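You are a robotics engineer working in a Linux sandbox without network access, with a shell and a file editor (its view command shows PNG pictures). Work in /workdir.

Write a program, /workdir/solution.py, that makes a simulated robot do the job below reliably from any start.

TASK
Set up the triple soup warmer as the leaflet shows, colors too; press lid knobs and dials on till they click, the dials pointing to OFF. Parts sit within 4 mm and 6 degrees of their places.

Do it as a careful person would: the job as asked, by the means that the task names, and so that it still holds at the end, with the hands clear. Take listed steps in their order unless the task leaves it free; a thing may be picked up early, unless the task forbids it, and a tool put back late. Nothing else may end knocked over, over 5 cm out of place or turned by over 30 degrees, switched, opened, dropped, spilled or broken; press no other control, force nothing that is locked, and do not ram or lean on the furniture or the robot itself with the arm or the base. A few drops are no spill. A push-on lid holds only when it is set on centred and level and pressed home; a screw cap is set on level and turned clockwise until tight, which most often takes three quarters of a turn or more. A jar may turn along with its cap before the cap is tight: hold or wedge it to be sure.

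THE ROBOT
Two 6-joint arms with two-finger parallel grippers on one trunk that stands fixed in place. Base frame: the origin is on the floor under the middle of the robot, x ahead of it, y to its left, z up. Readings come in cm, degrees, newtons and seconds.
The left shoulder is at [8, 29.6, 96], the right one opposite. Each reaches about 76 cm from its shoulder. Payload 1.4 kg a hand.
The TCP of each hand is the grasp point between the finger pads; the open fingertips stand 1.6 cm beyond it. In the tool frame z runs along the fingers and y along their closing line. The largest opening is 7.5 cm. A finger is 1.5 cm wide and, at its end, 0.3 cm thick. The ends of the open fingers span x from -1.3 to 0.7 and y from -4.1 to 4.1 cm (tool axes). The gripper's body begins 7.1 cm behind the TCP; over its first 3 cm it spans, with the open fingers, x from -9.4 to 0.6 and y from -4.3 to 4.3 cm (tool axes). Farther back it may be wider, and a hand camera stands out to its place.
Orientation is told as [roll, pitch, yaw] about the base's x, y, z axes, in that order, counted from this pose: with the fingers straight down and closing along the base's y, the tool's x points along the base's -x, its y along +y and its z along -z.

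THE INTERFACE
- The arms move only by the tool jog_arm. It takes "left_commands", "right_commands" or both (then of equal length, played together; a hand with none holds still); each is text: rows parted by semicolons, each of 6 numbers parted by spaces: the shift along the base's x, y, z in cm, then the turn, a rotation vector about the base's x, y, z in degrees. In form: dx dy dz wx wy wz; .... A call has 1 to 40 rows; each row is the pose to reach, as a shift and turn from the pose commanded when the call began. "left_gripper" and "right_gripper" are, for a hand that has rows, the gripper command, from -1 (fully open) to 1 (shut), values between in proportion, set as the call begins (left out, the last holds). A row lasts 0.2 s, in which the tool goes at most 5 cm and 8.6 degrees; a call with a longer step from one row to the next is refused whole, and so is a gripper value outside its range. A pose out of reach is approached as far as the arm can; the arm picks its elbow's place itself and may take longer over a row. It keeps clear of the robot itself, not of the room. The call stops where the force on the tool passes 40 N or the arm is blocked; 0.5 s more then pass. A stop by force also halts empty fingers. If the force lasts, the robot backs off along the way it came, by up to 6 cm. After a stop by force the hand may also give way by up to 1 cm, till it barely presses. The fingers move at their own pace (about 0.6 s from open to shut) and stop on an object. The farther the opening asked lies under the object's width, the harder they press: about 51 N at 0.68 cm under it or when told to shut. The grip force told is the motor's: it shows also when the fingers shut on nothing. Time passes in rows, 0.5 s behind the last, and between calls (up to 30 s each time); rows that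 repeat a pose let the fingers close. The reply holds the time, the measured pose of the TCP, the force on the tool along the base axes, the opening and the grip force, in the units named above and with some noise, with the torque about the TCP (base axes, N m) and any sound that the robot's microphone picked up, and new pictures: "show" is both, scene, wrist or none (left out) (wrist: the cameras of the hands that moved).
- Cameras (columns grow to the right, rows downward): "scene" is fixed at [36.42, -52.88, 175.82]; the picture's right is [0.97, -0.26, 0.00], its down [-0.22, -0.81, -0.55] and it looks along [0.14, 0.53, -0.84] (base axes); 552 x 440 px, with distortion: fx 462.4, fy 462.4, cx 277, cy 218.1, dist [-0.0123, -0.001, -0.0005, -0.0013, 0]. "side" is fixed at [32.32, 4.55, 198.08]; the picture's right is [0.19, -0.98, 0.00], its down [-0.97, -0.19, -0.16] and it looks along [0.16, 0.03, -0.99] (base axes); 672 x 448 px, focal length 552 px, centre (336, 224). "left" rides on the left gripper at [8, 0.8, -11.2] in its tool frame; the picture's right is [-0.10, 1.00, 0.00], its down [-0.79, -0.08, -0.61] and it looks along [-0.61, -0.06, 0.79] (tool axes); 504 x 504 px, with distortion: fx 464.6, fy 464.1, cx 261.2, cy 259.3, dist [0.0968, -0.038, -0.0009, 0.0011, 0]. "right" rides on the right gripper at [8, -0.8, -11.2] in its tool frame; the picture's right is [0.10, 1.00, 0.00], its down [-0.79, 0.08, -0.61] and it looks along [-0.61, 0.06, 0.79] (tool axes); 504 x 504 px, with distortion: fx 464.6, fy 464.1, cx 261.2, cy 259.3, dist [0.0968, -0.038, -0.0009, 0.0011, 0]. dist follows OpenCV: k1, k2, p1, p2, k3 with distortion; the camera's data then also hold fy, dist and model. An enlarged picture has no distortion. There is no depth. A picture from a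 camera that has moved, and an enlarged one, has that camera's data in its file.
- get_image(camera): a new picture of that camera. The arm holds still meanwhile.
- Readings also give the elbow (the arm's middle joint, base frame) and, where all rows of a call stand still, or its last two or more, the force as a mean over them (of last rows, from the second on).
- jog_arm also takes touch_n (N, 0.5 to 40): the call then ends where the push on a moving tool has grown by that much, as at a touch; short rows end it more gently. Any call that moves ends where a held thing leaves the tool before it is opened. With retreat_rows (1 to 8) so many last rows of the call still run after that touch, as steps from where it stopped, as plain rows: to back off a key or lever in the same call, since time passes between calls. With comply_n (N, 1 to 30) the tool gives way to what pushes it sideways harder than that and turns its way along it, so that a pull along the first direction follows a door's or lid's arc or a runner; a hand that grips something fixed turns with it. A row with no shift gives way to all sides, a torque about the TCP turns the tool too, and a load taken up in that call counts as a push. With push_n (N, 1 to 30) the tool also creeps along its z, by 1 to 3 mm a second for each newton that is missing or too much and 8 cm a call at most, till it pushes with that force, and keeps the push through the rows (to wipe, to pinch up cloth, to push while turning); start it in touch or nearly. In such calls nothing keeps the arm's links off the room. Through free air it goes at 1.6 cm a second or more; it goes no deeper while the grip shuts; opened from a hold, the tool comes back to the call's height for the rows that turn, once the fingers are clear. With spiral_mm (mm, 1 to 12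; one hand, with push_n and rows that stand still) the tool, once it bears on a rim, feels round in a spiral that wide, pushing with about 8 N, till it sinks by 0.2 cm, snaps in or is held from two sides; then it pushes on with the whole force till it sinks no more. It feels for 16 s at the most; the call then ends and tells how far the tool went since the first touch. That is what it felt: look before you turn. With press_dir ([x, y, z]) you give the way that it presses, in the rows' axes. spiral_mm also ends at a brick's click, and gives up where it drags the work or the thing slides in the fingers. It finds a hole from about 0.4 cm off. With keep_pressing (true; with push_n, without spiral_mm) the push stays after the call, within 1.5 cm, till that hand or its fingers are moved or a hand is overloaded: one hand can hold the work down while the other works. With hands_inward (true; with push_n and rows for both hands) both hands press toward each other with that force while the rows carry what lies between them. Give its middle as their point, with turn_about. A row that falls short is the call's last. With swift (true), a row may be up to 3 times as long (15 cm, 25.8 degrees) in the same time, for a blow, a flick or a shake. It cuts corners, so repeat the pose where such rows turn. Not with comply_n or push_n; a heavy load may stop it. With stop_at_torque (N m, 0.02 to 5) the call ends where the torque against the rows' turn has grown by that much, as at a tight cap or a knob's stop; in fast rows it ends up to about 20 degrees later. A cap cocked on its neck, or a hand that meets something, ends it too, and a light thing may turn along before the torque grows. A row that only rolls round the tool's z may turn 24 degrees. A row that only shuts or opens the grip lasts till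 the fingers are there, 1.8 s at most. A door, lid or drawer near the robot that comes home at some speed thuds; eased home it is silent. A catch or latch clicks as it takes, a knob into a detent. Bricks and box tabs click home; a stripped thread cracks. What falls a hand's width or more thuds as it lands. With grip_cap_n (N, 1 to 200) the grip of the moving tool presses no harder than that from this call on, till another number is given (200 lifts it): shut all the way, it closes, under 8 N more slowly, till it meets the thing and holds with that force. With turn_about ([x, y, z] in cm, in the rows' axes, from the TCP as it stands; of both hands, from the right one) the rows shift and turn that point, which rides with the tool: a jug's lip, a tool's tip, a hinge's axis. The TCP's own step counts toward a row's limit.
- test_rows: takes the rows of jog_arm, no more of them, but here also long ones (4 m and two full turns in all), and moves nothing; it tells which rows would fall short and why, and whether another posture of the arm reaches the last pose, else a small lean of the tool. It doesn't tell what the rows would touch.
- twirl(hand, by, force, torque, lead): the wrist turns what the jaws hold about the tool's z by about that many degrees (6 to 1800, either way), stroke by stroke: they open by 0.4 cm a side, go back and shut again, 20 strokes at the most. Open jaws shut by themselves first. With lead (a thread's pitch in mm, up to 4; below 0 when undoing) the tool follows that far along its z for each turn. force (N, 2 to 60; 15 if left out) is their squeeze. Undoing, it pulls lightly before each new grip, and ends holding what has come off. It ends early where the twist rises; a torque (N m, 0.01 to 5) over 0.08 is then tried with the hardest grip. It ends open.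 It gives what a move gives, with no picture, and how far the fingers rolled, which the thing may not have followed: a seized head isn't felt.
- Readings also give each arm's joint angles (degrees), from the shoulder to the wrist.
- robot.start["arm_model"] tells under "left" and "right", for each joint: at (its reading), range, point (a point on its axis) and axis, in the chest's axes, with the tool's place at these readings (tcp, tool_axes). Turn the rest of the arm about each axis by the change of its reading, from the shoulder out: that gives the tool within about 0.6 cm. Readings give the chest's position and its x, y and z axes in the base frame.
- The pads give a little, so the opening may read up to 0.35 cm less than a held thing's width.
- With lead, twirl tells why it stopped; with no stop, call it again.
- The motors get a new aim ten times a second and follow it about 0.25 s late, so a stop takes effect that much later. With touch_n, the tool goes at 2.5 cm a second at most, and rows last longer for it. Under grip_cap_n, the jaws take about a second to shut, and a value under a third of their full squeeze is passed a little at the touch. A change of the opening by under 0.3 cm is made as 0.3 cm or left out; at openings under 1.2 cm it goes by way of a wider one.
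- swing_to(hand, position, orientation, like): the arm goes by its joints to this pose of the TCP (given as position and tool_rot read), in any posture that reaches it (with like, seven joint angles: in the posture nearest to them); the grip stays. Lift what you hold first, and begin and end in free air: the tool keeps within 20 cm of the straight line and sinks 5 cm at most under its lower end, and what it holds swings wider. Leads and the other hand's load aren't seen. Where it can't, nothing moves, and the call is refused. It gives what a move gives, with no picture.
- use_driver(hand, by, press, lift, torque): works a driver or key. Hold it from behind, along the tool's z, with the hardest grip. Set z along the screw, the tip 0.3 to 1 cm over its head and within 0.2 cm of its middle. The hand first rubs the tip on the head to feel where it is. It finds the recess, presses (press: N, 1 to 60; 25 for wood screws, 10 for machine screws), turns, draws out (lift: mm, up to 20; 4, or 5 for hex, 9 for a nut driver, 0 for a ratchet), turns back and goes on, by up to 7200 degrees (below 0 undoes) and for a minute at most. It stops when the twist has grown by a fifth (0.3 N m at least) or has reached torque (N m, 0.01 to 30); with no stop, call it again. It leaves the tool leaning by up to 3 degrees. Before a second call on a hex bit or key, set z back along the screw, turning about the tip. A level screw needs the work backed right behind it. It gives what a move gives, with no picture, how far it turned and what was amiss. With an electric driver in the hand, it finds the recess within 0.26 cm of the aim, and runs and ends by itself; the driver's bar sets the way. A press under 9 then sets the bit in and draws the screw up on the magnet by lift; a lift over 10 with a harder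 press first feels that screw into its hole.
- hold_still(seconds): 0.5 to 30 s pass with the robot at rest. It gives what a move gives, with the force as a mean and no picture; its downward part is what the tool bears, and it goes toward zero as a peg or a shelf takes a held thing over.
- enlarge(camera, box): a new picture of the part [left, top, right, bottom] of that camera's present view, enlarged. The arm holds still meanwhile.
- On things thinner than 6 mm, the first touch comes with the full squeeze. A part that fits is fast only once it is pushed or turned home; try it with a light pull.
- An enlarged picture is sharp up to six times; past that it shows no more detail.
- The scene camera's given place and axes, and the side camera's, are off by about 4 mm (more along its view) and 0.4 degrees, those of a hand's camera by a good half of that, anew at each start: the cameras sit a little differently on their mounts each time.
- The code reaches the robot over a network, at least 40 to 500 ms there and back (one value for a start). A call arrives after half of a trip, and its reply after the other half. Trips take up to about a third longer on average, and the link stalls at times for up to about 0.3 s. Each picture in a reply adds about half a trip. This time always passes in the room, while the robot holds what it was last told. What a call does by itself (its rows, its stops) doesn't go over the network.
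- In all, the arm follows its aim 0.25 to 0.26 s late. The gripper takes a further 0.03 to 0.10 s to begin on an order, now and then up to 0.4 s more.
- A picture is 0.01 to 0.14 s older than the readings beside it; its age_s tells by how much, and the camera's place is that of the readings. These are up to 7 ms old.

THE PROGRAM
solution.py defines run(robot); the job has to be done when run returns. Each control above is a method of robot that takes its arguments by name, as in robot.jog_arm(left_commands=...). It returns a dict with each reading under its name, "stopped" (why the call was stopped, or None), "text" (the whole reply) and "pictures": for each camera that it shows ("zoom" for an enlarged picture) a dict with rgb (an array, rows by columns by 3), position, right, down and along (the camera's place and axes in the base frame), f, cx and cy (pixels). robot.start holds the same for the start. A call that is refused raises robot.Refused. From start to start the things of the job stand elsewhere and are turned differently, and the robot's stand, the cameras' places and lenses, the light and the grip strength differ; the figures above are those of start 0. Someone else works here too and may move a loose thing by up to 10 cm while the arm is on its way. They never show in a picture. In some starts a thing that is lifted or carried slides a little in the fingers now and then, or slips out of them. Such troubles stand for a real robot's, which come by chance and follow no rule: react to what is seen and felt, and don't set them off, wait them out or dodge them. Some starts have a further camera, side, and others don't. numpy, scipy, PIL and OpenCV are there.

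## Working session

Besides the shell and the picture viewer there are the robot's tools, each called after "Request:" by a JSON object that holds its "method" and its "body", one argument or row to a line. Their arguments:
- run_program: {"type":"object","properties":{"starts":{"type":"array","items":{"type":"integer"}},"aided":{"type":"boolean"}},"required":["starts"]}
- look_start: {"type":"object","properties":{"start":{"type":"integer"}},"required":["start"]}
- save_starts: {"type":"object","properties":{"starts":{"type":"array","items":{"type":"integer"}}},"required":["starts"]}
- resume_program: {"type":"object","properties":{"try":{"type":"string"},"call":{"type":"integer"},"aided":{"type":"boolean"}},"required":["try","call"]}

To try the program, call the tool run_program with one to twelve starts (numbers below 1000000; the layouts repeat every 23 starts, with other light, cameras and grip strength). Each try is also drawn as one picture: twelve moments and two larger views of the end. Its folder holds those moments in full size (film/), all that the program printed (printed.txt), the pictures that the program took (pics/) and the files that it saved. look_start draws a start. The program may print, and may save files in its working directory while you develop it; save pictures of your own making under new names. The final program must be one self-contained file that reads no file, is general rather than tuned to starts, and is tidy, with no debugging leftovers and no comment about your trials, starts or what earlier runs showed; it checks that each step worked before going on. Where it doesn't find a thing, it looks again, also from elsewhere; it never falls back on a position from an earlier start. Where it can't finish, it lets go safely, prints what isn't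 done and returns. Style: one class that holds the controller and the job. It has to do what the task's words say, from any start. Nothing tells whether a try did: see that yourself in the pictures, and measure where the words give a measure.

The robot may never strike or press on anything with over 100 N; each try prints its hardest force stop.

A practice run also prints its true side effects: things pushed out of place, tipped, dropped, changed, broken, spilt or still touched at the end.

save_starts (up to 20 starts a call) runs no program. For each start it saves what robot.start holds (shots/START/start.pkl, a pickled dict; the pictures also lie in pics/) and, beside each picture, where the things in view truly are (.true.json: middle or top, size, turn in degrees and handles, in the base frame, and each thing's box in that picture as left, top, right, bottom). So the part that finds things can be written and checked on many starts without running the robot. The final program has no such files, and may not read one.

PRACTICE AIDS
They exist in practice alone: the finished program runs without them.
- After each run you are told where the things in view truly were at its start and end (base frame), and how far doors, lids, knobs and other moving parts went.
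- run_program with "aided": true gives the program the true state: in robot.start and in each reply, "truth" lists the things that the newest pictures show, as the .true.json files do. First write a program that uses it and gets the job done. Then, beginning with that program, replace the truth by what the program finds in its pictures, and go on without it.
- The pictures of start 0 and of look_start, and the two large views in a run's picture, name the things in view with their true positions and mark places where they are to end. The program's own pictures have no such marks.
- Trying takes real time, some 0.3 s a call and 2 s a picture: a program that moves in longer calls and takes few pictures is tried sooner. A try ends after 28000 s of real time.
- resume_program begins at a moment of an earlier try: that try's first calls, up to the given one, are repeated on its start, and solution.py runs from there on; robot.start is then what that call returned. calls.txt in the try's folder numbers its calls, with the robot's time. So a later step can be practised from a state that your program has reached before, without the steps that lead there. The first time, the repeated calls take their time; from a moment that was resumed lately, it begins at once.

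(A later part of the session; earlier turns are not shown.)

```bash
cd /workdir; cat src/c_helpers.py
```

```text
# ---------------------------------------------------------------- the arms

SHOULDER, LINKS, ELBOW_KINK = np.array([2.0, 96.0]), np.array([26.4, 25.23, 7.4]), 13.76
WRIST = np.array([-4.4, 0.0, -16.63])
JOINT_RANGE = np.array([[-120, -30, 32, -86, 30, -116], [120, 116, 166, 86, 150, 116]])
FRICTION = np.array([0.22, 0.95, 0.48, 0.45, 0.5, 0.42])
STIFFNESS = np.array([80.0, 80.0, 80.0, 10.0, 10.0, 10.0])
PAD, FINGERTIP = np.array([-0.15, 0.0, 0.75]), np.array([0.65, 0.0, 1.6])
BACKLASH = np.array([0.1, 0.03, 0.0, 0.0, 0.12, 0.05])
MOST_LEAD = 4.8  # a call that ends with the tool farther than this from its aim may count as blocked
SWAY, SWAY_RANGE = np.array([0.13, 0.13, 0.13, 0.3, 0.4, 0.25]), 40.0


def joint_points(side, q):
    """Shoulder, elbow and the two wrist points of the left (+1) or right (-1) arm."""
    angles = np.radians(np.cumsum(q[1:4]) - [0, ELBOW_KINK, 0])
    plane = SHOULDER + np.cumsum(np.r_[[[0, 0]], LINKS[:, None] * np.c_[np.sin(angles), np.cos(angles)]], axis=0)
    yaw = np.radians(-side * q[0])
    return np.c_[6 + plane[:, 0] * np.cos(yaw), 30 * side + plane[:, 0] * np.sin(yaw), plane[:, 1]]


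def forward(side, q):
    wrist = Rotation.from_euler("YXZ", [q[1:4].sum() - 180, side * (q[4] - 90), side * q[5]], degrees=True)
    rotation = turn([0, 0, -side * q[0]]) @ wrist.as_matrix() @ DOWN
    return rigid(rotation, joint_points(side, q)[3] - rotation @ WRIST)


def joints_for(side, pose, least_elbow=ELBOW_KINK):
    """Joint angles for one or many tool poses; out of reach, the arm points that way with its least bend."""
    x, y, z = (pose[..., :3, :3] @ WRIST + pose[..., :3, 3] - (6, 30 * side, 0)).T
    yaw = np.degrees(np.arctan2(y, x))
    hand = turn(np.multiply.outer(-yaw, UP)) @ pose[..., :3, :3] @ DOWN
    pitch, sway, roll = Rotation.from_matrix(hand).as_euler("YXZ", degrees=True).T
    out = np.hypot(x, y) - SHOULDER[0] + LINKS[2] * np.sin(np.radians(pitch))
    up = z - SHOULDER[1] + LINKS[2] * np.cos(np.radians(pitch))
    upper, lower = LINKS[:2]
    bend = np.arccos(np.clip((out ** 2 + up ** 2 - upper ** 2 - lower ** 2) / (2 * upper * lower), -1, 1))
    bend = np.maximum(bend, np.radians(least_elbow - ELBOW_KINK))
    shoulder = np.degrees(np.arctan2(out, up) - np.arctan2(lower * np.sin(bend), upper + lower * np.cos(bend)))
    elbow = np.degrees(bend) + ELBOW_KINK
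    return np.stack([-side * yaw, shoulder, elbow, pitch + 180 - shoulder - elbow, 90 + side * sway, side * roll], -1)


def joint_room(q):
    """How many degrees the joints keep from their limits."""
    return np.minimum(q - JOINT_RANGE[0], JOINT_RANGE[1] - q).min(-1)


def joint_twists(side, q):
    """Columns: the tool's twist for one degree of each joint."""
    pose = forward(side, q)
    return np.array([between(pose, forward(side, q + step)) * 100 for step in np.eye(6) / 100]).T


def lead_for(side, q, force):
    """How far the joints' aims must lie beyond their angles for the tool to push with this force."""
    return np.degrees(np.degrees(joint_twists(side, q)[:3]).T @ force / 100 / STIFFNESS)


@cache
def grasps_for(kind, tipped):
    """Tool poses in a part's frame, by grip, tilt and azimuth, and how awkward each is."""
    rule, tilts = HANDLING[kind], np.arange(-138.0, 140, 4) if tipped else np.arange(2.0, 75, 2)
    azimuths = (0, 180) if rule.flat else range(0, 360, 8)
    poses = np.zeros((len(rule.grips), len(tilts), len(azimuths), 4, 4))
    for i, (ahead, beside, skew) in enumerate(rule.grips):
        spins = np.array([at(yaw=azimuth + skew) for azimuth in azimuths])
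        for j, tilt in enumerate(tilts):
            axes, height = pointing(0, tilt), rule.tips + pointing(0, np.clip(tilt, 0, 74))[2] @ (PAD - FINGERTIP)
            pad = ahead - tipped * rule.shy * np.clip(tilt / 40, -1, 1), beside, height
            poses[i, j] = spins @ rigid(axes, pad - axes @ PAD)
    return poses, np.minimum(np.abs(tilts[:, None] - 20) / 30, 2) ** 2 + np.abs(rule.grips)[:, 2, None, None] / 25


def stances(kind, tips, step):
    """A part's poses on level ground with its middle over the origin, tipped by these angles in all directions."""
    for tip in tips:
        count = 360 / step * (1 if HANDLING[kind].flat else np.sin(np.radians(tip)))
        for yaw in np.linspace(0, 360, max(1, round(count)), endpoint=False):
            axes = turn([0, 0, yaw]) @ turn([0, tip, 0])
            points = SHAPES[kind].cloud @ axes.T
            yield rigid(axes, -np.r_[points.mean(0)[:2], points[:, 2].min()])


def straight_line(start, end):
    twist = between(start, end)
    count = int(max(np.linalg.norm(twist[:3]), np.linalg.norm(twist[3:]) / 3)) + 1
    return np.array([screw(twist * (i + 1) / count, start[:3, 3]) @ start for i in range(count)])


# ---------------------------------------------------------------- pictures

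DIRECTIONS, FAINT, CELL = 12, 0.25, 0.35
FIT_SLACK, GROUP_SLACK, SEARCH_SLACK = ([shift] * 3 + [swing] * 3 for shift, swing in ((0.02, 0.06), (0.2, 0.5), (0.35, 6)))


def camera_pose(picture):
    axes = np.array([picture["right"], picture["down"], picture["along"]], float).T
    return rigid(Rotation.from_matrix(axes).as_matrix(), picture["position"])


def lens_of(picture):
    return Record(focal=np.array([picture["f"], picture.get("fy", picture["f"])]),
                  centre=np.array([picture["cx"], picture["cy"]]) - 0.5,
                  dist=picture.get("dist", np.zeros(5)), size=np.array(picture["rgb"].shape[1::-1]))


def project(lens, points):
    """Pixels of points given in the camera's frame."""
    depth = np.maximum(points[..., 2], 0.5)
    x, y = points[..., 0] / depth, points[..., 1] / depth
    k1, k2, p1, p2, k3 = lens.dist
    r = np.minimum(x * x + y * y, 1.2)
    gain = 1 + r * (k1 + r * (k2 + r * k3))
    return np.stack([x * gain + 2 * p1 * x * y + p2 * (r + 2 * x * x),
                     y * gain + p1 * (r + 2 * y * y) + 2 * p2 * x * y], -1) * lens.focal + lens.centre


def framed(lens, points, margin=4):
    pixels = project(lens, points)
    return (points[:, 2] > 2) & (pixels > margin).all(1) & (pixels < lens.size - margin).all(1)


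def sample(image, pixels):
    pixels = pixels.astype(np.float32)
    return cv2.remap(image, pixels[..., 0], pixels[..., 1], cv2.INTER_LINEAR, borderMode=cv2.BORDER_REPLICATE)


def digest(picture):
    """A picture with its gradients, ready for matching."""
    image = cv2.GaussianBlur(picture["rgb"].astype(np.float32), (0, 0), 0.8)
    return Record(lens=lens_of(picture), image=image, maps={},
                  dx=cv2.Sobel(image, cv2.CV_32F, 1, 0) / 8, dy=cv2.Sobel(image, cv2.CV_32F, 0, 1) / 8,
                  gain=(cv2.GaussianBlur(image, (0, 0), 1.2) + 8) ** -0.5)


def edge_maps(view, blur):
    """For each direction, how much nearer than usual each pixel lies to such an edge."""
    if not view.maps:
        dx, dy = (cv2.GaussianBlur(d, (0, 0), 0.7) * view.gain for d in (view.dx, view.dy))
        xx, xy, yy = (dx * dx).sum(2), (dx * dy).sum(2), (dy * dy).sum(2)
        angle, strength = np.arctan2(2 * xy, xx - yy) / 2, np.sqrt(np.hypot(2 * xy, xx - yy))
        parts = [(200 * strength * f(angle)).astype(np.int16) for f in (np.cos, np.sin)]
        ridges = (cv2.Canny(*parts, 200 * FAINT, 300 * FAINT, L2gradient=True) > 0) * strength / (strength + 3 * FAINT)
        view.maps[0] = [ridges * (np.abs(wrap(np.degrees(angle) - 180 * k / DIRECTIONS, 180)) < 17)
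                        for k in range(DIRECTIONS)]
    if blur not in view.maps:
        disc = cv2.getStructuringElement(cv2.MORPH_ELLIPSE, (2 * blur + 1,) * 2)
        near = [cv2.GaussianBlur(cv2.dilate(m, disc), (0, 0), 0.7 * blur) for m in view.maps[0]]
        view.maps[blur] = np.pad([m - 0.7 * cv2.blur(m, (12 * blur + 9,) * 2) for m in near], ((0, 0), (1, 1), (1, 1)))
    return view.maps[blur]


def without_edges(view, pixels):
    """A copy of a view in which the edges at these pixels don't count."""
    edge_maps(view, 1)
    mask = np.ones(view.image.shape[:2], np.uint8)
    mask[tuple(np.rint(pixels[:, ::-1]).astype(int).T)] = 0
    mask = cv2.erode(mask, np.ones((5, 5)))
    return Record(lens=view.lens, maps={0: [ridges * mask for ridges in view.maps[0]]})


def edge_score(view, poses, points, tangents, blur):
    """How well the edge samples fit the picture at each of many poses in the camera's frame."""
    maps, scores = edge_maps(view, blur), []
    ends = np.vstack([points, points + 0.05 * tangents]).astype(np.float32)
    for batch in np.array_split(poses.astype(np.float32), len(poses) // 1000 + 1):
        pixels, ahead = np.split(project(view.lens, ends @ batch[:, :3, :3].transpose(0, 2, 1) + batch[:, None, :3, 3]), 2, 1)
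        along = ahead - pixels
        direction = np.rint(np.arctan2(along[..., 0], -along[..., 1]) * DIRECTIONS / np.pi).astype(int) % DIRECTIONS
        cell = np.clip(np.rint(pixels) + 1, 0, view.lens.size + 1).astype(int)
        scores.append(maps[direction, cell[..., 1], cell[..., 0]].mean(1))
    return np.concatenate(scores)


def edge_motion(lens, points, tangents, pivot):
    """Pixels and normals of edge samples, and their motion along the normals for a twist about the pivot."""
    pixels = project(lens, points)
    along = unit(project(lens, points + 0.01 * tangents) - pixels)
    normals = np.c_[-along[:, 1], along[:, 0]]
    shifts = np.stack([((project(lens, points + step) - pixels) * normals).sum(1) * 100 for step in np.eye(3) / 100], 1)
    return pixels, normals, np.c_[shifts, np.radians(np.cross(points - pivot, shifts))]


def edges_across(view, pixels, normals, reach):
    """Offsets and weights of the picture's edges along each normal."""
    steps = np.arange(-reach - 1, reach + 1.01)
    along = normals[:, ::-1] * (1, -1)
    grid = pixels[:, None] + steps[:, None] * normals[:, None]
    dx, dy = (sum(sample(d, grid + k * along[:, None]) for k in (-1.5, 0, 1.5)) / 3 for d in (view.dx, view.dy))
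    nx, ny = normals[:, 0, None, None], normals[:, 1, None, None]
    across, gain = dx * nx + dy * ny, sample(view.gain, grid)
    strength = np.linalg.norm(across * gain, axis=2) - 1.2 * np.linalg.norm((dx * ny - dy * nx) * gain, axis=2)
    slope = np.linalg.norm(across, axis=2)
    a, b, c = slope[:, :-2], slope[:, 1:-1], slope[:, 2:]
    strength = np.maximum(strength[:, 1:-1] - 0.6 * FAINT, 0) * ((b > a) & (b >= c))
    return steps[1:-1] + np.clip(0.5 * (a - c) / np.minimum(a - 2 * b + c, -1e-6), -1, 1), strength / (strength + 2 * FAINT)


def likely_twists(view, points, tangents, pivot, cov, random):
    """The few best twists of an edge model within its uncertainty, by a coarse-to-fine search."""
    few = slice(None, None, len(points) // 130 + 1)
    points, tangents = points[few], tangents[few]
    root = np.linalg.cholesky(cov)
    motion = edge_motion(view.lens, points, tangents, pivot)[2] @ root
    power, modes = np.linalg.eigh(motion.T @ motion / len(points))
    root, reach = root @ modes, np.sqrt(np.abs(power)) + 1e-6
    if reach.max() < 1:
        return [np.zeros(6)]
    cells = {blur: np.prod(np.maximum(1, 3 * reach / blur)) for blur in (1, 2, 4)}
    blur = min([b for b in cells if cells[b] < 1500], default=4)
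    draws = random.normal(size=(int(np.clip(2 * cells[blur], 300, 40000)), 6)) * 1.4 * (reach > blur / 3)
    for blur in [b for b in (4, 2, 1) if b <= blur] + [1]:
        twists = draws @ root.T
        poses = np.zeros((len(draws), 3, 4))
        poses[:, :, :3], poses[:, :, 3] = turn(twists[:, 3:]), pivot + twists[:, :3]
        score = edge_score(view, poses, points - pivot, tangents, blur) - (draws ** 2).sum(1) / 200
        best = []
        for i in np.argsort(-score)[:400]:
            if len(best) < 24 and (not best or np.linalg.norm((draws[best] - draws[i]) * reach, axis=1).min() > 1.3 * blur):
                best.append(i)
        leaders = [twists[i] for i in best[:4] if score[i] > score[best[0]] - 0.05]
        kept = draws[best + best[:4] * 3]
        draws = np.vstack([kept] + [kept + random.normal(size=kept.shape) * np.minimum(0.7, 0.6 * blur / reach)
                                    for _ in range(20)])
    return leaders


def settle(view, points, tangents, pivot, cov, twist):
    """Fits an edge model to the nearest edges: its twist, the information gained and the share that fits."""
    prior = np.linalg.inv(cov)
    for widths in ((1.8, 1.5, 1.2), (1.2, 1.0, 0.8), (0.8, 0.8)):
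        pose = screw(twist, pivot)
        moved = carry(pose, points)
        pixels, normals, motion = edge_motion(view.lens, moved, tangents @ pose[:3, :3].T, pivot + twist[:3])
        offsets, weights = edges_across(view, pixels, normals, 5)
        scatter = 0.5 ** 2 + (0.025 * view.lens.focal[0] / moved[:, 2]) ** 2
        step = np.zeros(6)
        for width in widths:
            misses = offsets - (motion @ step)[:, None]
            belief = weights * np.exp(-misses ** 2 / (2 * width ** 2 * np.maximum(1, scatter[:, None])))
            belief /= 0.15 + belief.sum(1, keepdims=True)
            share = 1 / (scatter * (4 + belief.sum() / 25))
            information = motion.T @ (motion * (belief.sum(1) * share)[:, None])
            step = np.linalg.solve(information + prior, motion.T @ ((belief * offsets).sum(1) * share) - prior @ twist)
        twist = twist + step
    found, tolerance = np.minimum(3 * weights, 1), np.maximum(1, np.sqrt(scatter))[:, None]
    hits = (found * (np.abs(misses) < tolerance)).max(1).mean()
    chance = min(0.5, (found * (np.abs(misses) > 2) * tolerance / 3.5).sum(1).mean())
    return Record(twist=twist, information=information, count=len(points), quality=(hits - chance) / (1 - chance),
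                  score=belief.sum(1).mean() - twist @ prior @ twist / 150)
```

```bash
cd /workdir; cat src/d_estimate.py
```

```text
# ---------------------------------------------------------------- the controller and the job

class SoupWarmerJob:
    def __init__(self, robot):
        self.robot = robot
        self.random = np.random.default_rng(0)
        self.frames, self.things, self.cov = [], [], np.zeros((0, 0))
        self.boards, self.seats, self.known_costs = {}, leaflet_seats(), {}
        pictures = robot.start["pictures"]
        self.fixed = [self.add_camera(name, None, camera_pose(pictures[name]), pictures[name], 0.5, 0.4)
                      for name in ("scene", "side") if name in pictures]
        self.arms = [self.add_arm("left", 1), self.add_arm("right", -1)]

    # ------------------------------------------------------------ frames and their filter

    def add_frame(self, name, parent, pose, sigma, **more):
        size = len(self.cov)
        self.cov = np.pad(self.cov, (0, 6))
        frame = Record(name=name, parent=parent, pose=pose, slots=slice(size, size + 6),
                       basis=np.eye(6), learnt=np.zeros(6), **more)
        self.frames.append(frame)
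        self.loosen(frame, sigma)
        return frame

    def add_camera(self, name, parent, pose, picture, shift, swing):
        return self.add_frame(name, parent, pose, [shift] * 3 + [swing] * 3, lens=lens_of(picture))

    def add_arm(self, name, side):
        start, arm = self.robot.start, Record(name=name, side=side, slack=np.zeros(6), load=None, finger_fits=0)
        arm.base = self.add_frame(name + " base", None, at(8, 30 * side, 96), [0.4] * 3 + [0.2, 0.5, 0.2])
        arm.flange = self.add_frame(name + " joints", arm.base, np.eye(4), [0.5, 1.0, 1.0, 2.0, 1.5, 3.5])
        arm.bend = self.add_frame(name + " bend", arm.flange, np.eye(4), [0.25] * 3 + [0.5] * 3)
        arm.hand = self.add_frame(name + " hand", arm.bend, np.eye(4), SWAY)
        arm.fingers = [self.add_frame("finger", arm.hand, np.eye(4), np.zeros(6), kind="finger", shape=shape_)
                       for shape_ in FINGERS]
        self.take_reading(arm, start)
        arm.aim, arm.sag = arm.q, np.zeros(6)
        arm.mount = inverse(arm.read) @ camera_pose(start["pictures"][name])
        arm.camera = self.add_camera(name, arm.hand, arm.mount, start["pictures"][name], 0.2, 0.25)
        arm.body = shape([np.zeros((0, 10))], camera_bodies(arm.mount), step=0.9)
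        arm.cloud = np.vstack([arm.body.cloud] + [skin(body, 2.2) for body in HAND_BODIES])
        return arm

    def take_reading(self, arm, reply):
        angles = reply[arm.name + "_tool_rot"]
        self.set_read(arm, rigid(Rotation.from_euler("xyz", angles, degrees=True).as_matrix() @ DOWN,
                                 reply[arm.name + "_position"]))
        arm.gap, arm.force = reply[arm.name + "_finger_gap"], np.array(reply[arm.name + "_wrist_force"])
        for finger, side in zip(arm.fingers, (1, -1)):
            finger.pose = at(y=side * arm.gap / 2)

    def set_read(self, arm, pose):
        """Takes in where the motors say the tool is; what was learnt about its sway fades with the way gone."""
        q = joints_for(arm.side, pose)
        way = q - getattr(arm, "q", q)
        arm.q, arm.read, arm.slack = q, pose, np.clip(arm.slack - way, -BACKLASH, BACKLASH)
        true = q + arm.slack + arm.flange.learnt
        arm.flange.pose = at(-8, -30 * arm.side, -96) @ forward(arm.side, true)
        arm.flange.basis = np.kron(np.eye(2), arm.flange.pose[:3, :3].T) @ joint_twists(arm.side, true)
        kept = np.exp(-np.linalg.norm(way) / SWAY_RANGE)
        arm.hand.pose = screw(kept * between(np.eye(4), arm.hand.pose))
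        self.remap(arm.hand, kept * np.eye(6))
        self.loosen(arm.hand, SWAY * np.sqrt(1 - kept ** 2))

    def world(self, frame):
        return np.eye(4) if frame is None else self.world(frame.parent) @ frame.pose

    def relative(self, frame, origin):
        return inverse(self.world(origin)) @ self.world(frame)

    def drift(self, frame):
        """Maps the filter's errors to a frame's twist, in world axes about the world's origin."""
        if frame is None:
            return np.zeros((6, len(self.cov)))
        matrix = self.drift(frame.parent)
        matrix[:, frame.slots] += in_world(self.world(frame)) @ frame.basis
        return matrix

    def drift_from(self, frame, origin):
        """The same for its twist against another frame, in its own axes."""
        return np.linalg.solve(in_world(self.world(frame)), self.drift(frame) - self.drift(origin))

    def doubt(self, frame, origin):
        matrix = self.drift_from(frame, origin)
        return np.sqrt(np.abs(np.diag(matrix @ self.cov @ matrix.T)))

    def loosen(self, frame, sigma):
        self.cov[frame.slots, frame.slots] += np.diag(np.square(sigma)) if np.ndim(sigma) == 1 else sigma

    def remap(self, frame, matrix):
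        self.cov[frame.slots] = matrix @ self.cov[frame.slots]
        self.cov[:, frame.slots] = self.cov[:, frame.slots] @ matrix.T

    def reset(self, frame, parent, pose, sigma):
        frame.parent, frame.pose = parent, pose
        self.remap(frame, np.zeros((6, 6)))
        self.loosen(frame, sigma)

    def hang(self, frame, parent):
        """Lets a frame ride on another one from now on."""
        change = np.eye(len(self.cov))
        change[frame.slots] = self.drift_from(frame, parent)
        self.cov = change @ self.cov @ change.T
        frame.pose, frame.parent = self.relative(frame, parent), parent

    def correct(self, matrix, cov, information, twist):
        """The filter's update, from a fitted twist whose prior covariance was cov."""
        cross = self.cov @ matrix.T
        change = cross @ np.linalg.solve(cov, twist)
        self.cov -= cross @ information @ np.linalg.solve(np.eye(len(cov)) + cov @ information, cross.T)
        self.cov = (self.cov + self.cov.T) / 2
        for frame in self.frames:
            step = screw(frame.basis @ change[frame.slots])
            frame.pose, frame.learnt = frame.pose @ step, frame.learnt + change[frame.slots]
            if hasattr(frame, "kind") and np.trace(step) < 3.999:
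                self.remap(frame, np.kron(np.eye(2), step[:3, :3].T))

    def observe(self, matrix, values, sigma):
        """The filter's update from measured values of some of its errors."""
        cov = matrix @ self.cov @ matrix.T + 1e-8 * np.eye(len(matrix))
        noise = np.diag(np.square(sigma))
        self.correct(matrix, cov, np.linalg.inv(noise), cov @ np.linalg.solve(cov + noise, values))

    def rest_on(self, part, pose):
        """Tells the filter that a part stands level at the height of this pose on its parent."""
        error = between(np.eye(4), inverse(part.pose) @ at(*part.pose[:2, 3], pose[2, 3], heading(part.pose)))
        self.observe(self.drift_from(part, part.parent)[2:5], error[2:5], [0.04, 0.4, 0.4])

    # ------------------------------------------------------------ seeing

    def arm_solids(self, arm, links=True):
        pose = self.world(arm.hand)
        solids = placed(HAND_SOLIDS, pose)
        for finger in arm.fingers:
            solids += placed(finger.shape.solids, pose @ finger.pose)
        if links:
            points = joint_points(arm.side, arm.q)
            solids += [solid(beam(a, b, 4.2)) for a, b in zip(points, points[1:])] + placed(arm.body.solids, pose)
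        return solids

    def present(self):
        return [thing for thing in self.things if not thing.lost]

    def solids_of(self, things):
        return [s for thing in things for s in placed(thing.shape.solids, self.world(thing))]

    def blockers(self, camera):
        solids = [s for arm in self.arms for s in self.arm_solids(arm, camera is not arm.camera)]
        return solids + self.solids_of(self.present())

    def visible_edges(self, view, thing, spacing=3.5):
        """Points and tangents of the edges that a thing should show, in the camera's frame."""
        eye, pose, edges = self.world(view.camera), self.world(thing), thing.shape.edges
        points, normals, facing = outline(edges, carry(inverse(pose), eye[:3, 3]))
        seen = inverse(eye) @ pose
        local = carry(seen, points)
        density = facing * SAMPLE_STEP * view.lens.focal[0] / np.maximum(local[:, 2], 2) / spacing
        keep = np.flatnonzero((edges[:, 9] < density) & framed(view.lens, local))
        keep = keep[~hidden(view.blockers, carry(pose, points[keep]), eye[:3, 3])]
        keep = keep[::len(keep) // 500 + 1]
        tangents = unit(edges[keep, 3:6] - edges[keep, 7:8] * normals[keep])
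        return local[keep], tangents @ seen[:3, :3].T

    def fit(self, view, things, slack=FIT_SLACK, jump=None, needed=0.4):
        """Fits things to a picture as one rigid group; with jump, the first may have moved by that covariance."""
        shown = [self.visible_edges(view, thing) for thing in things]
        points, tangents = (np.vstack(part) for part in zip(*shown))
        if len(points) < 20:
            return None
        pivot = points.mean(0)
        to_pivot = np.linalg.inv(in_world(self.world(view.camera) @ at(*pivot)))
        drift = sum(len(s[0]) * self.drift(thing) for s, thing in zip(shown, things) if len(s[0])) / len(points)
        matrix = to_pivot @ (drift - self.drift(view.camera))
        cov = matrix @ self.cov @ matrix.T + np.diag(np.square(slack))
        if jump is not None:
            cov += matrix[:, things[0].slots] @ jump @ matrix[:, things[0].slots].T
        points, tangents = points[::len(points) // 600 + 1], tangents[::len(points) // 600 + 1]
        fit = max((settle(view, points, tangents, pivot, cov, twist)
                   for twist in likely_twists(view, points, tangents, pivot, cov, self.random)), key=lambda f: f.score)
        fit.matrix, fit.cov, fit.good = matrix, cov, fit.quality > needed + 3 / fit.count
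        return fit

    def accept(self, fit):
        if fit and fit.good:
            self.correct(fit.matrix, fit.cov, fit.information, fit.twist)
        return fit

    def track(self, view, thing, jump):
        """Fits one thing where it should be, or where it has slipped or been pushed to if that fits clearly better."""
        fit = self.fit(view, [thing])
        holder = next((arm for arm in self.arms if arm.load is thing), None)
        if fit and fit.quality < 0.9 and (holder is None or view.camera is holder.camera):
            moved = self.fit(view, [thing], jump=jump)
            if moved and moved.good and moved.score > fit.score + 0.07:
                self.loosen(thing, jump)
                self.accept(moved)
                view.blockers = self.blockers(view.camera)
                return self.accept(self.fit(view, [thing], GROUP_SLACK))
        return self.accept(fit)

    def jump_of(self, thing):
        """The covariance of a sudden move: a slide between the pads, or a push over the table."""
        if any(arm.load is thing for arm in self.arms):
            pad = lever(thing.pose[:3, 3] - PAD)
            root = np.kron(np.eye(2), thing.pose[:3, :3].T) @ pad @ np.diag([0.35, 0.06, 0.35, 1.5, 6, 1.5])
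        else:
            sigma = [0.5, 0.5, 0.05, 0.5, 0.5, 4] if thing.kind in HANDLING else [0.3, 0.3, 0.01, 0.02, 0.02, 0.7]
            root = np.kron(np.eye(2), self.world(thing)[:3, :3].T) @ np.diag(sigma)
        return root @ root.T

    def take_view(self, camera, around=None, size=11):
        """A new picture; a fixed camera's is enlarged around a point."""
        if around is None:
            picture = self.robot.get_image(camera=camera.name)["pictures"][camera.name]
        else:
            point, lens = carry(inverse(self.world(camera)), around), camera.lens
            half = lens.size * np.clip(size * lens.focal[0] / point[2] / lens.size[1], 1 / 12, 0.5)
            centre = np.clip(project(lens, point), half, lens.size - half)
            box = [int(v) for v in np.r_[centre - half, centre + half]]
            picture = self.robot.enlarge(camera=camera.name, box=box)["pictures"]["zoom"]
        for arm in self.arms:
            if camera is arm.camera:
                self.set_read(arm, camera_pose(picture) @ inverse(arm.mount))
        view = digest(picture)
        view.camera, view.blockers = camera, self.blockers(camera)
        return view

    def study(self, view, focus=()):
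        """Corrects the filter from a picture. Returns how well each thing in focus fits, None where it isn't in view."""
        for arm in self.arms:
            if view.camera is arm.camera and arm.finger_fits < 4 and arm.gap > 4 and arm.load is None:
                fit = self.accept(self.fit(view, arm.fingers, [0.08] * 3 + [0.1] * 3, needed=0.5))
                arm.finger_fits += bool(fit and fit.good)
                view.blockers = self.blockers(view.camera)
        counts = [(len(self.visible_edges(view, t)[0]), t) for t in self.present()
                  if not any(arm.load is t for arm in self.arms)]
        still = [t for count, t in sorted(counts, key=lambda pair: -pair[0]) if count >= 20]
        if still and self.doubt(view.camera, still[0])[3:].max() > 0.3:
            self.accept(self.fit(view, still, GROUP_SLACK, needed=0.25))
            view.blockers = self.blockers(view.camera)
        others = [t for t in still if not any(t is f for f in focus)]
        for thing in others[:6] + [t for t in others[6:] if t.sightings < 2]:
            self.note(view, thing, self.accept(self.fit(view, [thing])))
        return [self.note(view, thing, self.track(view, thing, self.jump_of(thing))) for thing in focus]

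    def note(self, view, thing, fit):
        """Counts a sighting and reads the thing's colour or pointer."""
        if fit and fit.good:
            thing.sightings += 1
            if thing.kind in COLOURED:
                colours = self.colours_at(view, thing, COLOURED[thing.kind])
                if np.isfinite(colours[:, 0]).sum() > 8:
                    red, green = np.nanmedian(colours, axis=0)[:2]
                    thing.tints.append((red - green) / (red + green + 10))
            if thing.kind == "dial":
                self.read_pointer(view, thing)
        return fit and fit.good

    def colours_at(self, view, thing, points):
        eye, points = self.world(view.camera), carry(self.world(thing), points)
        local = carry(inverse(eye), points)
        colours = sample(view.image, project(view.lens, local)[None])[0]
        colours[hidden(view.blockers, points, eye[:3, 3]) | ~framed(view.lens, local)] = np.nan
        return colours

    def read_pointer(self, view, dial):
        """Measures the dial's turn from its red stripe, which lies along its -x."""
        eye = self.relative(view.camera, dial)[:3, 3] - 1.8 * UP
        scale = view.lens.focal[0] * eye[2] / (eye @ eye)
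        angles = np.arange(-180, 180, 2.0)
        rays = -np.c_[np.cos(np.radians(angles)), np.sin(np.radians(angles)), 0 * angles]
        colours = self.colours_at(view, dial, np.vstack([r * rays + 1.82 * UP for r in (0.7, 0.85, 1.0, 1.15)]))
        redness = ((colours[:, 0] - colours[:, 1]) / (colours[:, 0] + colours[:, 1] + 20)).reshape(4, -1).mean(0)
        if scale < 5 or np.isfinite(redness).mean() < 0.5:
            return
        redness -= np.nanmedian(redness)
        peak = np.nanargmax(redness)
        around = redness[(peak + np.arange(-10, 11)) % len(angles)]
        if redness[peak] > 0.06 and np.isfinite(around).all():
            weights = np.maximum(around - 0.4 * redness[peak], 0)
            angle = wrap(angles[peak] + 2 * weights @ np.arange(-10, 11) / weights.sum())
            if abs(angle) > 5 + 3 * self.doubt(dial, view.camera)[5]:
                self.loosen(dial, [0, 0, 0, 0, 0, abs(angle)])
            self.observe(self.drift_from(dial, view.camera)[5:], [angle], [0.7 + 20 / scale])
            dial.pointer_seen = True

    def look(self, arm, focus, far=0, enough=None):
        """Looks with a hand's camera, then with up to so many others, until enough() or they lose sight of the focus.

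        Returns for each picture whether the last thing in focus was where it is now believed to be.
        """
        results = [self.study(self.take_view(arm.camera), focus)[-1]] if arm else []
        others = self.fixed + [other.camera for other in self.arms if other is not arm] if far else []
        sights = [len(self.visible_edges(Record(camera=c, lens=c.lens, blockers=self.blockers(c)), focus[-1], 0.5)[0])
                  for c in others]
        for i in np.argsort(sights)[::-1][:far]:
            if sights[i] > 25 and not (enough and any(results) and enough()):
                around = carry(self.world(focus[-1]), 2 * UP)
                results.append(self.study(self.take_view(others[i], around), focus)[-1])
        return results

    def measure(self, arm, part, against, accuracy):
        """Looks until a part's place against another frame is known that well. Returns whether it was seen."""
        focus = [against, part] if hasattr(against, "kind") else [part]
        return any(self.look(arm, focus, 3, lambda: self.doubt(part, against)[:2].max() < accuracy))
```

```bash
cd /workdir; cat src/e_motion.py
```

```text
    # ------------------------------------------------------------ moving

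    def joints(self, arm, poses):
        """The joint readings at which the hand truly has these poses."""
        back = at(8, 30 * arm.side, 96) @ inverse(arm.base.pose)
        flanges = back @ poses @ inverse(arm.bend.pose @ arm.hand.pose)
        return joints_for(arm.side, flanges, JOINT_RANGE[0, 2] - 1 + arm.flange.learnt[2]) - arm.flange.learnt

    def hand_at(self, arm, q):
        flange = at(-8, -30 * arm.side, -96) @ forward(arm.side, q + arm.flange.learnt)
        return arm.base.pose @ flange @ arm.bend.pose @ arm.hand.pose

    def send(self, arm, aims, **options):
        """Plays commanded joint angles as rows, and notes snaps and a part that leaves the fingers."""
        steps = []
        for start, end in zip([arm.aim, *aims], aims):
            far = between(forward(arm.side, start), forward(arm.side, end))
            count = int(max(np.linalg.norm(far[:3]) / 4.7, np.linalg.norm(far[3:]) / 8)) + 1
            steps += list(np.linspace(start, end, count + 1)[1:])
        for first in range(0, len(steps), 40):
            origin, batch = forward(arm.side, arm.aim), steps[first:first + 40]
            rows = ";".join(" ".join(f"{v:.4f}" for v in between(origin, forward(arm.side, aim))) for aim in batch)
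            reply = self.robot.jog_arm(**{arm.name + "_commands": rows}, **options)
            self.take_reading(arm, reply)
            arm.aim, part = batch[-1], arm.load
            if part and HANDLING[part.kind].press and "snap" in reply["text"]:
                part.snapped = True
            slipped = part and arm.gap < HANDLING[part.kind].width - 0.7
            if slipped:
                self.hang(part, None)
                arm.load, part.lost = None, True
            if reply["stopped"]:
                self.aim_afresh(arm, reply[arm.name + "_joint angles"])
            if slipped:
                raise RuntimeError(f"the {part.name} slipped out of the fingers")
            if reply["stopped"]:
                return

    def aim_afresh(self, arm, posture):
        """A stop leaves the commanded pose unknown, so this sets one that holds the arm where it is."""
        arm.aim, aim = arm.q, arm.q + self.holding_lead(arm, arm.q)
        pose = forward(arm.side, aim)
        angles = Rotation.from_matrix(pose[:3, :3] @ DOWN).as_euler("xyz", degrees=True)
        with suppress(self.robot.Refused):
            reply = self.robot.swing_to(hand=arm.name, position=pose[:3, 3].tolist(), orientation=angles.tolist(), like=posture)
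            self.take_reading(arm, reply)
            arm.aim = arm.q if reply["stopped"] else aim

    def ease_aim(self, arm, *aims):
        """Takes the joints' aims gently through these, with no regard to where the arm is."""
        rows = []
        for start, end in zip([arm.aim, *aims], aims):
            rows += list(np.linspace(start, end, int(np.abs(end - start).sum() / 5) + 2)[1:])
        self.send(arm, rows + rows[-1:])

    def holding_lead(self, arm, q):
        """How far the aims must lie beyond the joints to bear the arm's and the load's weight."""
        return arm.sag + (lead_for(arm.side, q, HANDLING[arm.load.kind].weight * UP) if arm.load else 0)

    def glide(self, arm, legs, speed=1.0, free=True, **options):
        """Follows legs of joint angles, easing each in and out and leading the joints through their friction."""
        aims, q, lead, way = [], arm.q, arm.aim - arm.q, np.zeros(6)
        for leg in legs:
            leg = np.vstack([q, leg])
            poses = [forward(arm.side, point) for point in leg]
            moves = np.array([between(a, b) for a, b in zip(poses, poses[1:])])
            rows = np.max([np.linalg.norm(moves[:, :3], axis=1) / 4, np.linalg.norm(moves[:, 3:], axis=1) / 6.8,
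                           np.abs(np.diff(leg, axis=0)).max(1) / 10], axis=0)
            length = np.r_[0, np.cumsum(rows + 1e-6)]
            share = np.linspace(0, 1, int(1.5 * length[-1] / speed) + (5 if aims else 3))
            track = np.array([np.interp(share ** 2 * (3 - 2 * share) * length[-1], length, joint) for joint in leg.T]).T
            for i, point in enumerate(track):
                ahead = track[min(i + 2, len(track) - 1)] - track[max(i - 1, 0)]
                way = np.where(np.abs(ahead) > 0.02, np.sign(ahead), way)
                middle = self.holding_lead(arm, point)
                change = np.where(way == 0, np.clip(lead - middle, -FRICTION / 2, FRICTION / 2), way * FRICTION) + middle - lead
                lead = lead + change * min(0.7 if i == 0 else 1, 1.3 / (np.abs(change[:3]).max() + 1e-6),
                                           2.5 / (np.abs(change[3:]).max() + 1e-6))
                aims.append(point + lead)
            q = leg[-1]
        aims.append(aims[-1])
        if np.linalg.norm(between(forward(arm.side, q), forward(arm.side, aims[-1]))[:3]) > MOST_LEAD:
            aims += [aims[-1]] * 2 + [q + middle]
        self.send(arm, aims, **options)
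        if free:
            if np.linalg.norm(between(arm.read, forward(arm.side, q)) / ([3] * 3 + [6] * 3)) > 1:
                raise RuntimeError(f"the {arm.name} hand fell short of its goal")
            arm.sag = np.clip(arm.sag + 0.2 * np.abs(way) * (q - arm.q), -1, 1)

    def set_grip(self, arm, gap):
        self.send(arm, [arm.aim], **{arm.name + "_gripper": float(np.clip(1 - gap / 3.75, -1, 1))})

    def within_reach(self, arm, pose, pivot):
        """The pose, tipped about the pivot by a few degrees where the joints need that."""
        for angle in (0, 1, 2, 3, 4, 5, 6, 8):
            tipped = screw(np.r_[0, 0, 0, -angle * pose[:3, 1]], pivot) @ pose
            if joint_room(self.joints(arm, tipped)) > 0:
                return tipped
        raise RuntimeError(f"the {arm.name} hand can't reach that far")

    def move_straight(self, arm, pose, speed=0.6, free=True):
        poses = straight_line(self.world(arm.hand), pose)
        q = self.joints(arm, poses)
        q += np.sign(q[-1] - arm.q) * BACKLASH * (np.abs(q[-1] - arm.q) > 0.2)
        self.glide(arm, [np.clip(q, *(JOINT_RANGE + [[-1], [1]]))], speed, free)

    def steer(self, arm, pose, point, tolerance, tries=4):
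        """Small corrections until a point that rides with the hand is where this pose puts it; returns the miss."""
        weights, leeway = np.array([1, 1, 0.5, 0.035, 0.035, 0.03]), np.array([0, 0, 0.12, 0.6, 0.6, 0.6])
        for done in range(tries + 1):
            hand = self.world(arm.hand)
            error = between(hand @ at(*point), pose @ at(*point))
            error -= np.clip(error, -leeway, leeway)
            if done == tries or np.linalg.norm(weights * error) < tolerance * (1 + 0.25 * done):
                return np.linalg.norm(error[:2])
            moves = weights[:, None] * (lever(hand[:3, :3] @ point) @ joint_twists(arm.side, arm.q))
            damping = np.diag(np.array([0.1, 0.12, 0.08, 0.01, 0.01, 0.005]) ** 2)
            step = np.linalg.solve(moves.T @ moves + damping, moves.T @ (weights * error))
            step = np.where(np.abs(step) < 0.06, 0, step + np.sign(step) * BACKLASH + arm.slack)
            self.glide(arm, [np.clip(arm.q + step, *(JOINT_RANGE + [[-1], [1]]))])

    def push(self, arm, pose, forces):
        """Leans toward a pose with each of these further forces in turn."""
        q = self.joints(arm, pose)
        self.ease_aim(arm, *[q + self.holding_lead(arm, q) + lead_for(arm.side, q, force) for force in forces])

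    # ------------------------------------------------------------ planning ways

    def obstacles(self, without=None):
        """Solids to keep clear of: the things, the table, the leaflet and the room's right side."""
        solids = [s for thing in self.present() if thing is not without for s in placed(thing.shape.bulk, self.world(thing))]
        if "warmer" in self.boards:
            solids += placed([LEAFLET_SPACE], self.world(self.boards["warmer"]))
        return solids + ROOM

    def finger_cloud(self, gap):
        return np.vstack([finger.cloud + (0, side * gap / 2, 0) for finger, side in zip(FINGERS, (1, -1))])

    def raised(self, arm, q, height):
        """Joint angles that take the hand up to a height: straight while they can, then by the shoulder."""
        path, pose = [q], self.hand_at(arm, q)
        while pose[2, 3] < height - 0.3:
            above = self.joints(arm, at(z=1) @ pose)
            if joint_room(above) < min(4, joint_room(q)):
                above = q - [0, 1.2, 0, 0, 0, 0]
            q, pose = above, self.hand_at(arm, above)
            path.append(q)

    def travel(self, arm, pose, gap=None):
        """Goes up, across and down to a pose, by the lowest way that keeps clear."""
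        goal = self.joints(arm, pose)
        solids = self.obstacles(arm.load) + [s for other in self.arms if other is not arm for s in self.arm_solids(other)]
        cloud = np.vstack([arm.cloud, self.finger_cloud(max(arm.gap, gap or 0))]
                          + ([carry(arm.load.pose, arm.load.shape.cloud)] if arm.load else []))
        lowest, ways = min(pose[2, 3], self.world(arm.hand)[2, 3]), []
        ends = gaps(solids, np.array([self.hand_at(arm, arm.q), pose]), cloud).min(0)
        for height in lowest + np.arange(0, 26, 2.5):
            up, down = self.raised(arm, arm.q, height), self.raised(arm, goal, height)[::-1]
            count = int(np.abs(down[0] - up[-1]).max() / 1.5) + 2
            across = np.linspace(up[-1], down[0], count)
            poses = np.array([self.hand_at(arm, q) for q in np.vstack([up, across, down])])
            near = [np.linalg.norm(poses[:, :2, 3] - poses[i, :2, 3], axis=1) for i in (0, -1)]
            needed = np.min([np.full(len(poses), 2.2)] + [end - 0.3 + 0.6 * far for end, far in zip(ends, near)], axis=0)
            spare = (gaps(solids, poses, cloud).min(0) - needed).min()
            ways.append((spare, [leg[1:] for leg in (up, across, down) if len(leg) > 1]))
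            if spare > 0:
                break
        spare, legs = max(ways, key=lambda way: way[0])
        if spare < -1.2:
            raise RuntimeError(f"there is no clear way for the {arm.name} hand")
        options = {} if gap is None else {arm.name + "_gripper": float(1 - gap / 3.75)}
        self.glide(arm, legs, 0.8 if arm.load else 1.0, **options)

    def rise(self, arm, height):
        self.glide(arm, [self.raised(arm, arm.q, self.world(arm.hand)[2, 3] + height)[1:]], 0.5)

    def park(self, *arms):
        for arm in arms:
            pose = rigid(pointing(*PARKS[arm.name][1]), PARKS[arm.name][0])
            if np.linalg.norm(self.world(arm.hand)[:3, 3] - pose[:3, 3]) > 4:
                self.travel(arm, pose, 7.5)

    def make_room_for(self, arm):
        self.park(*(other for other in self.arms if other is not arm))
```

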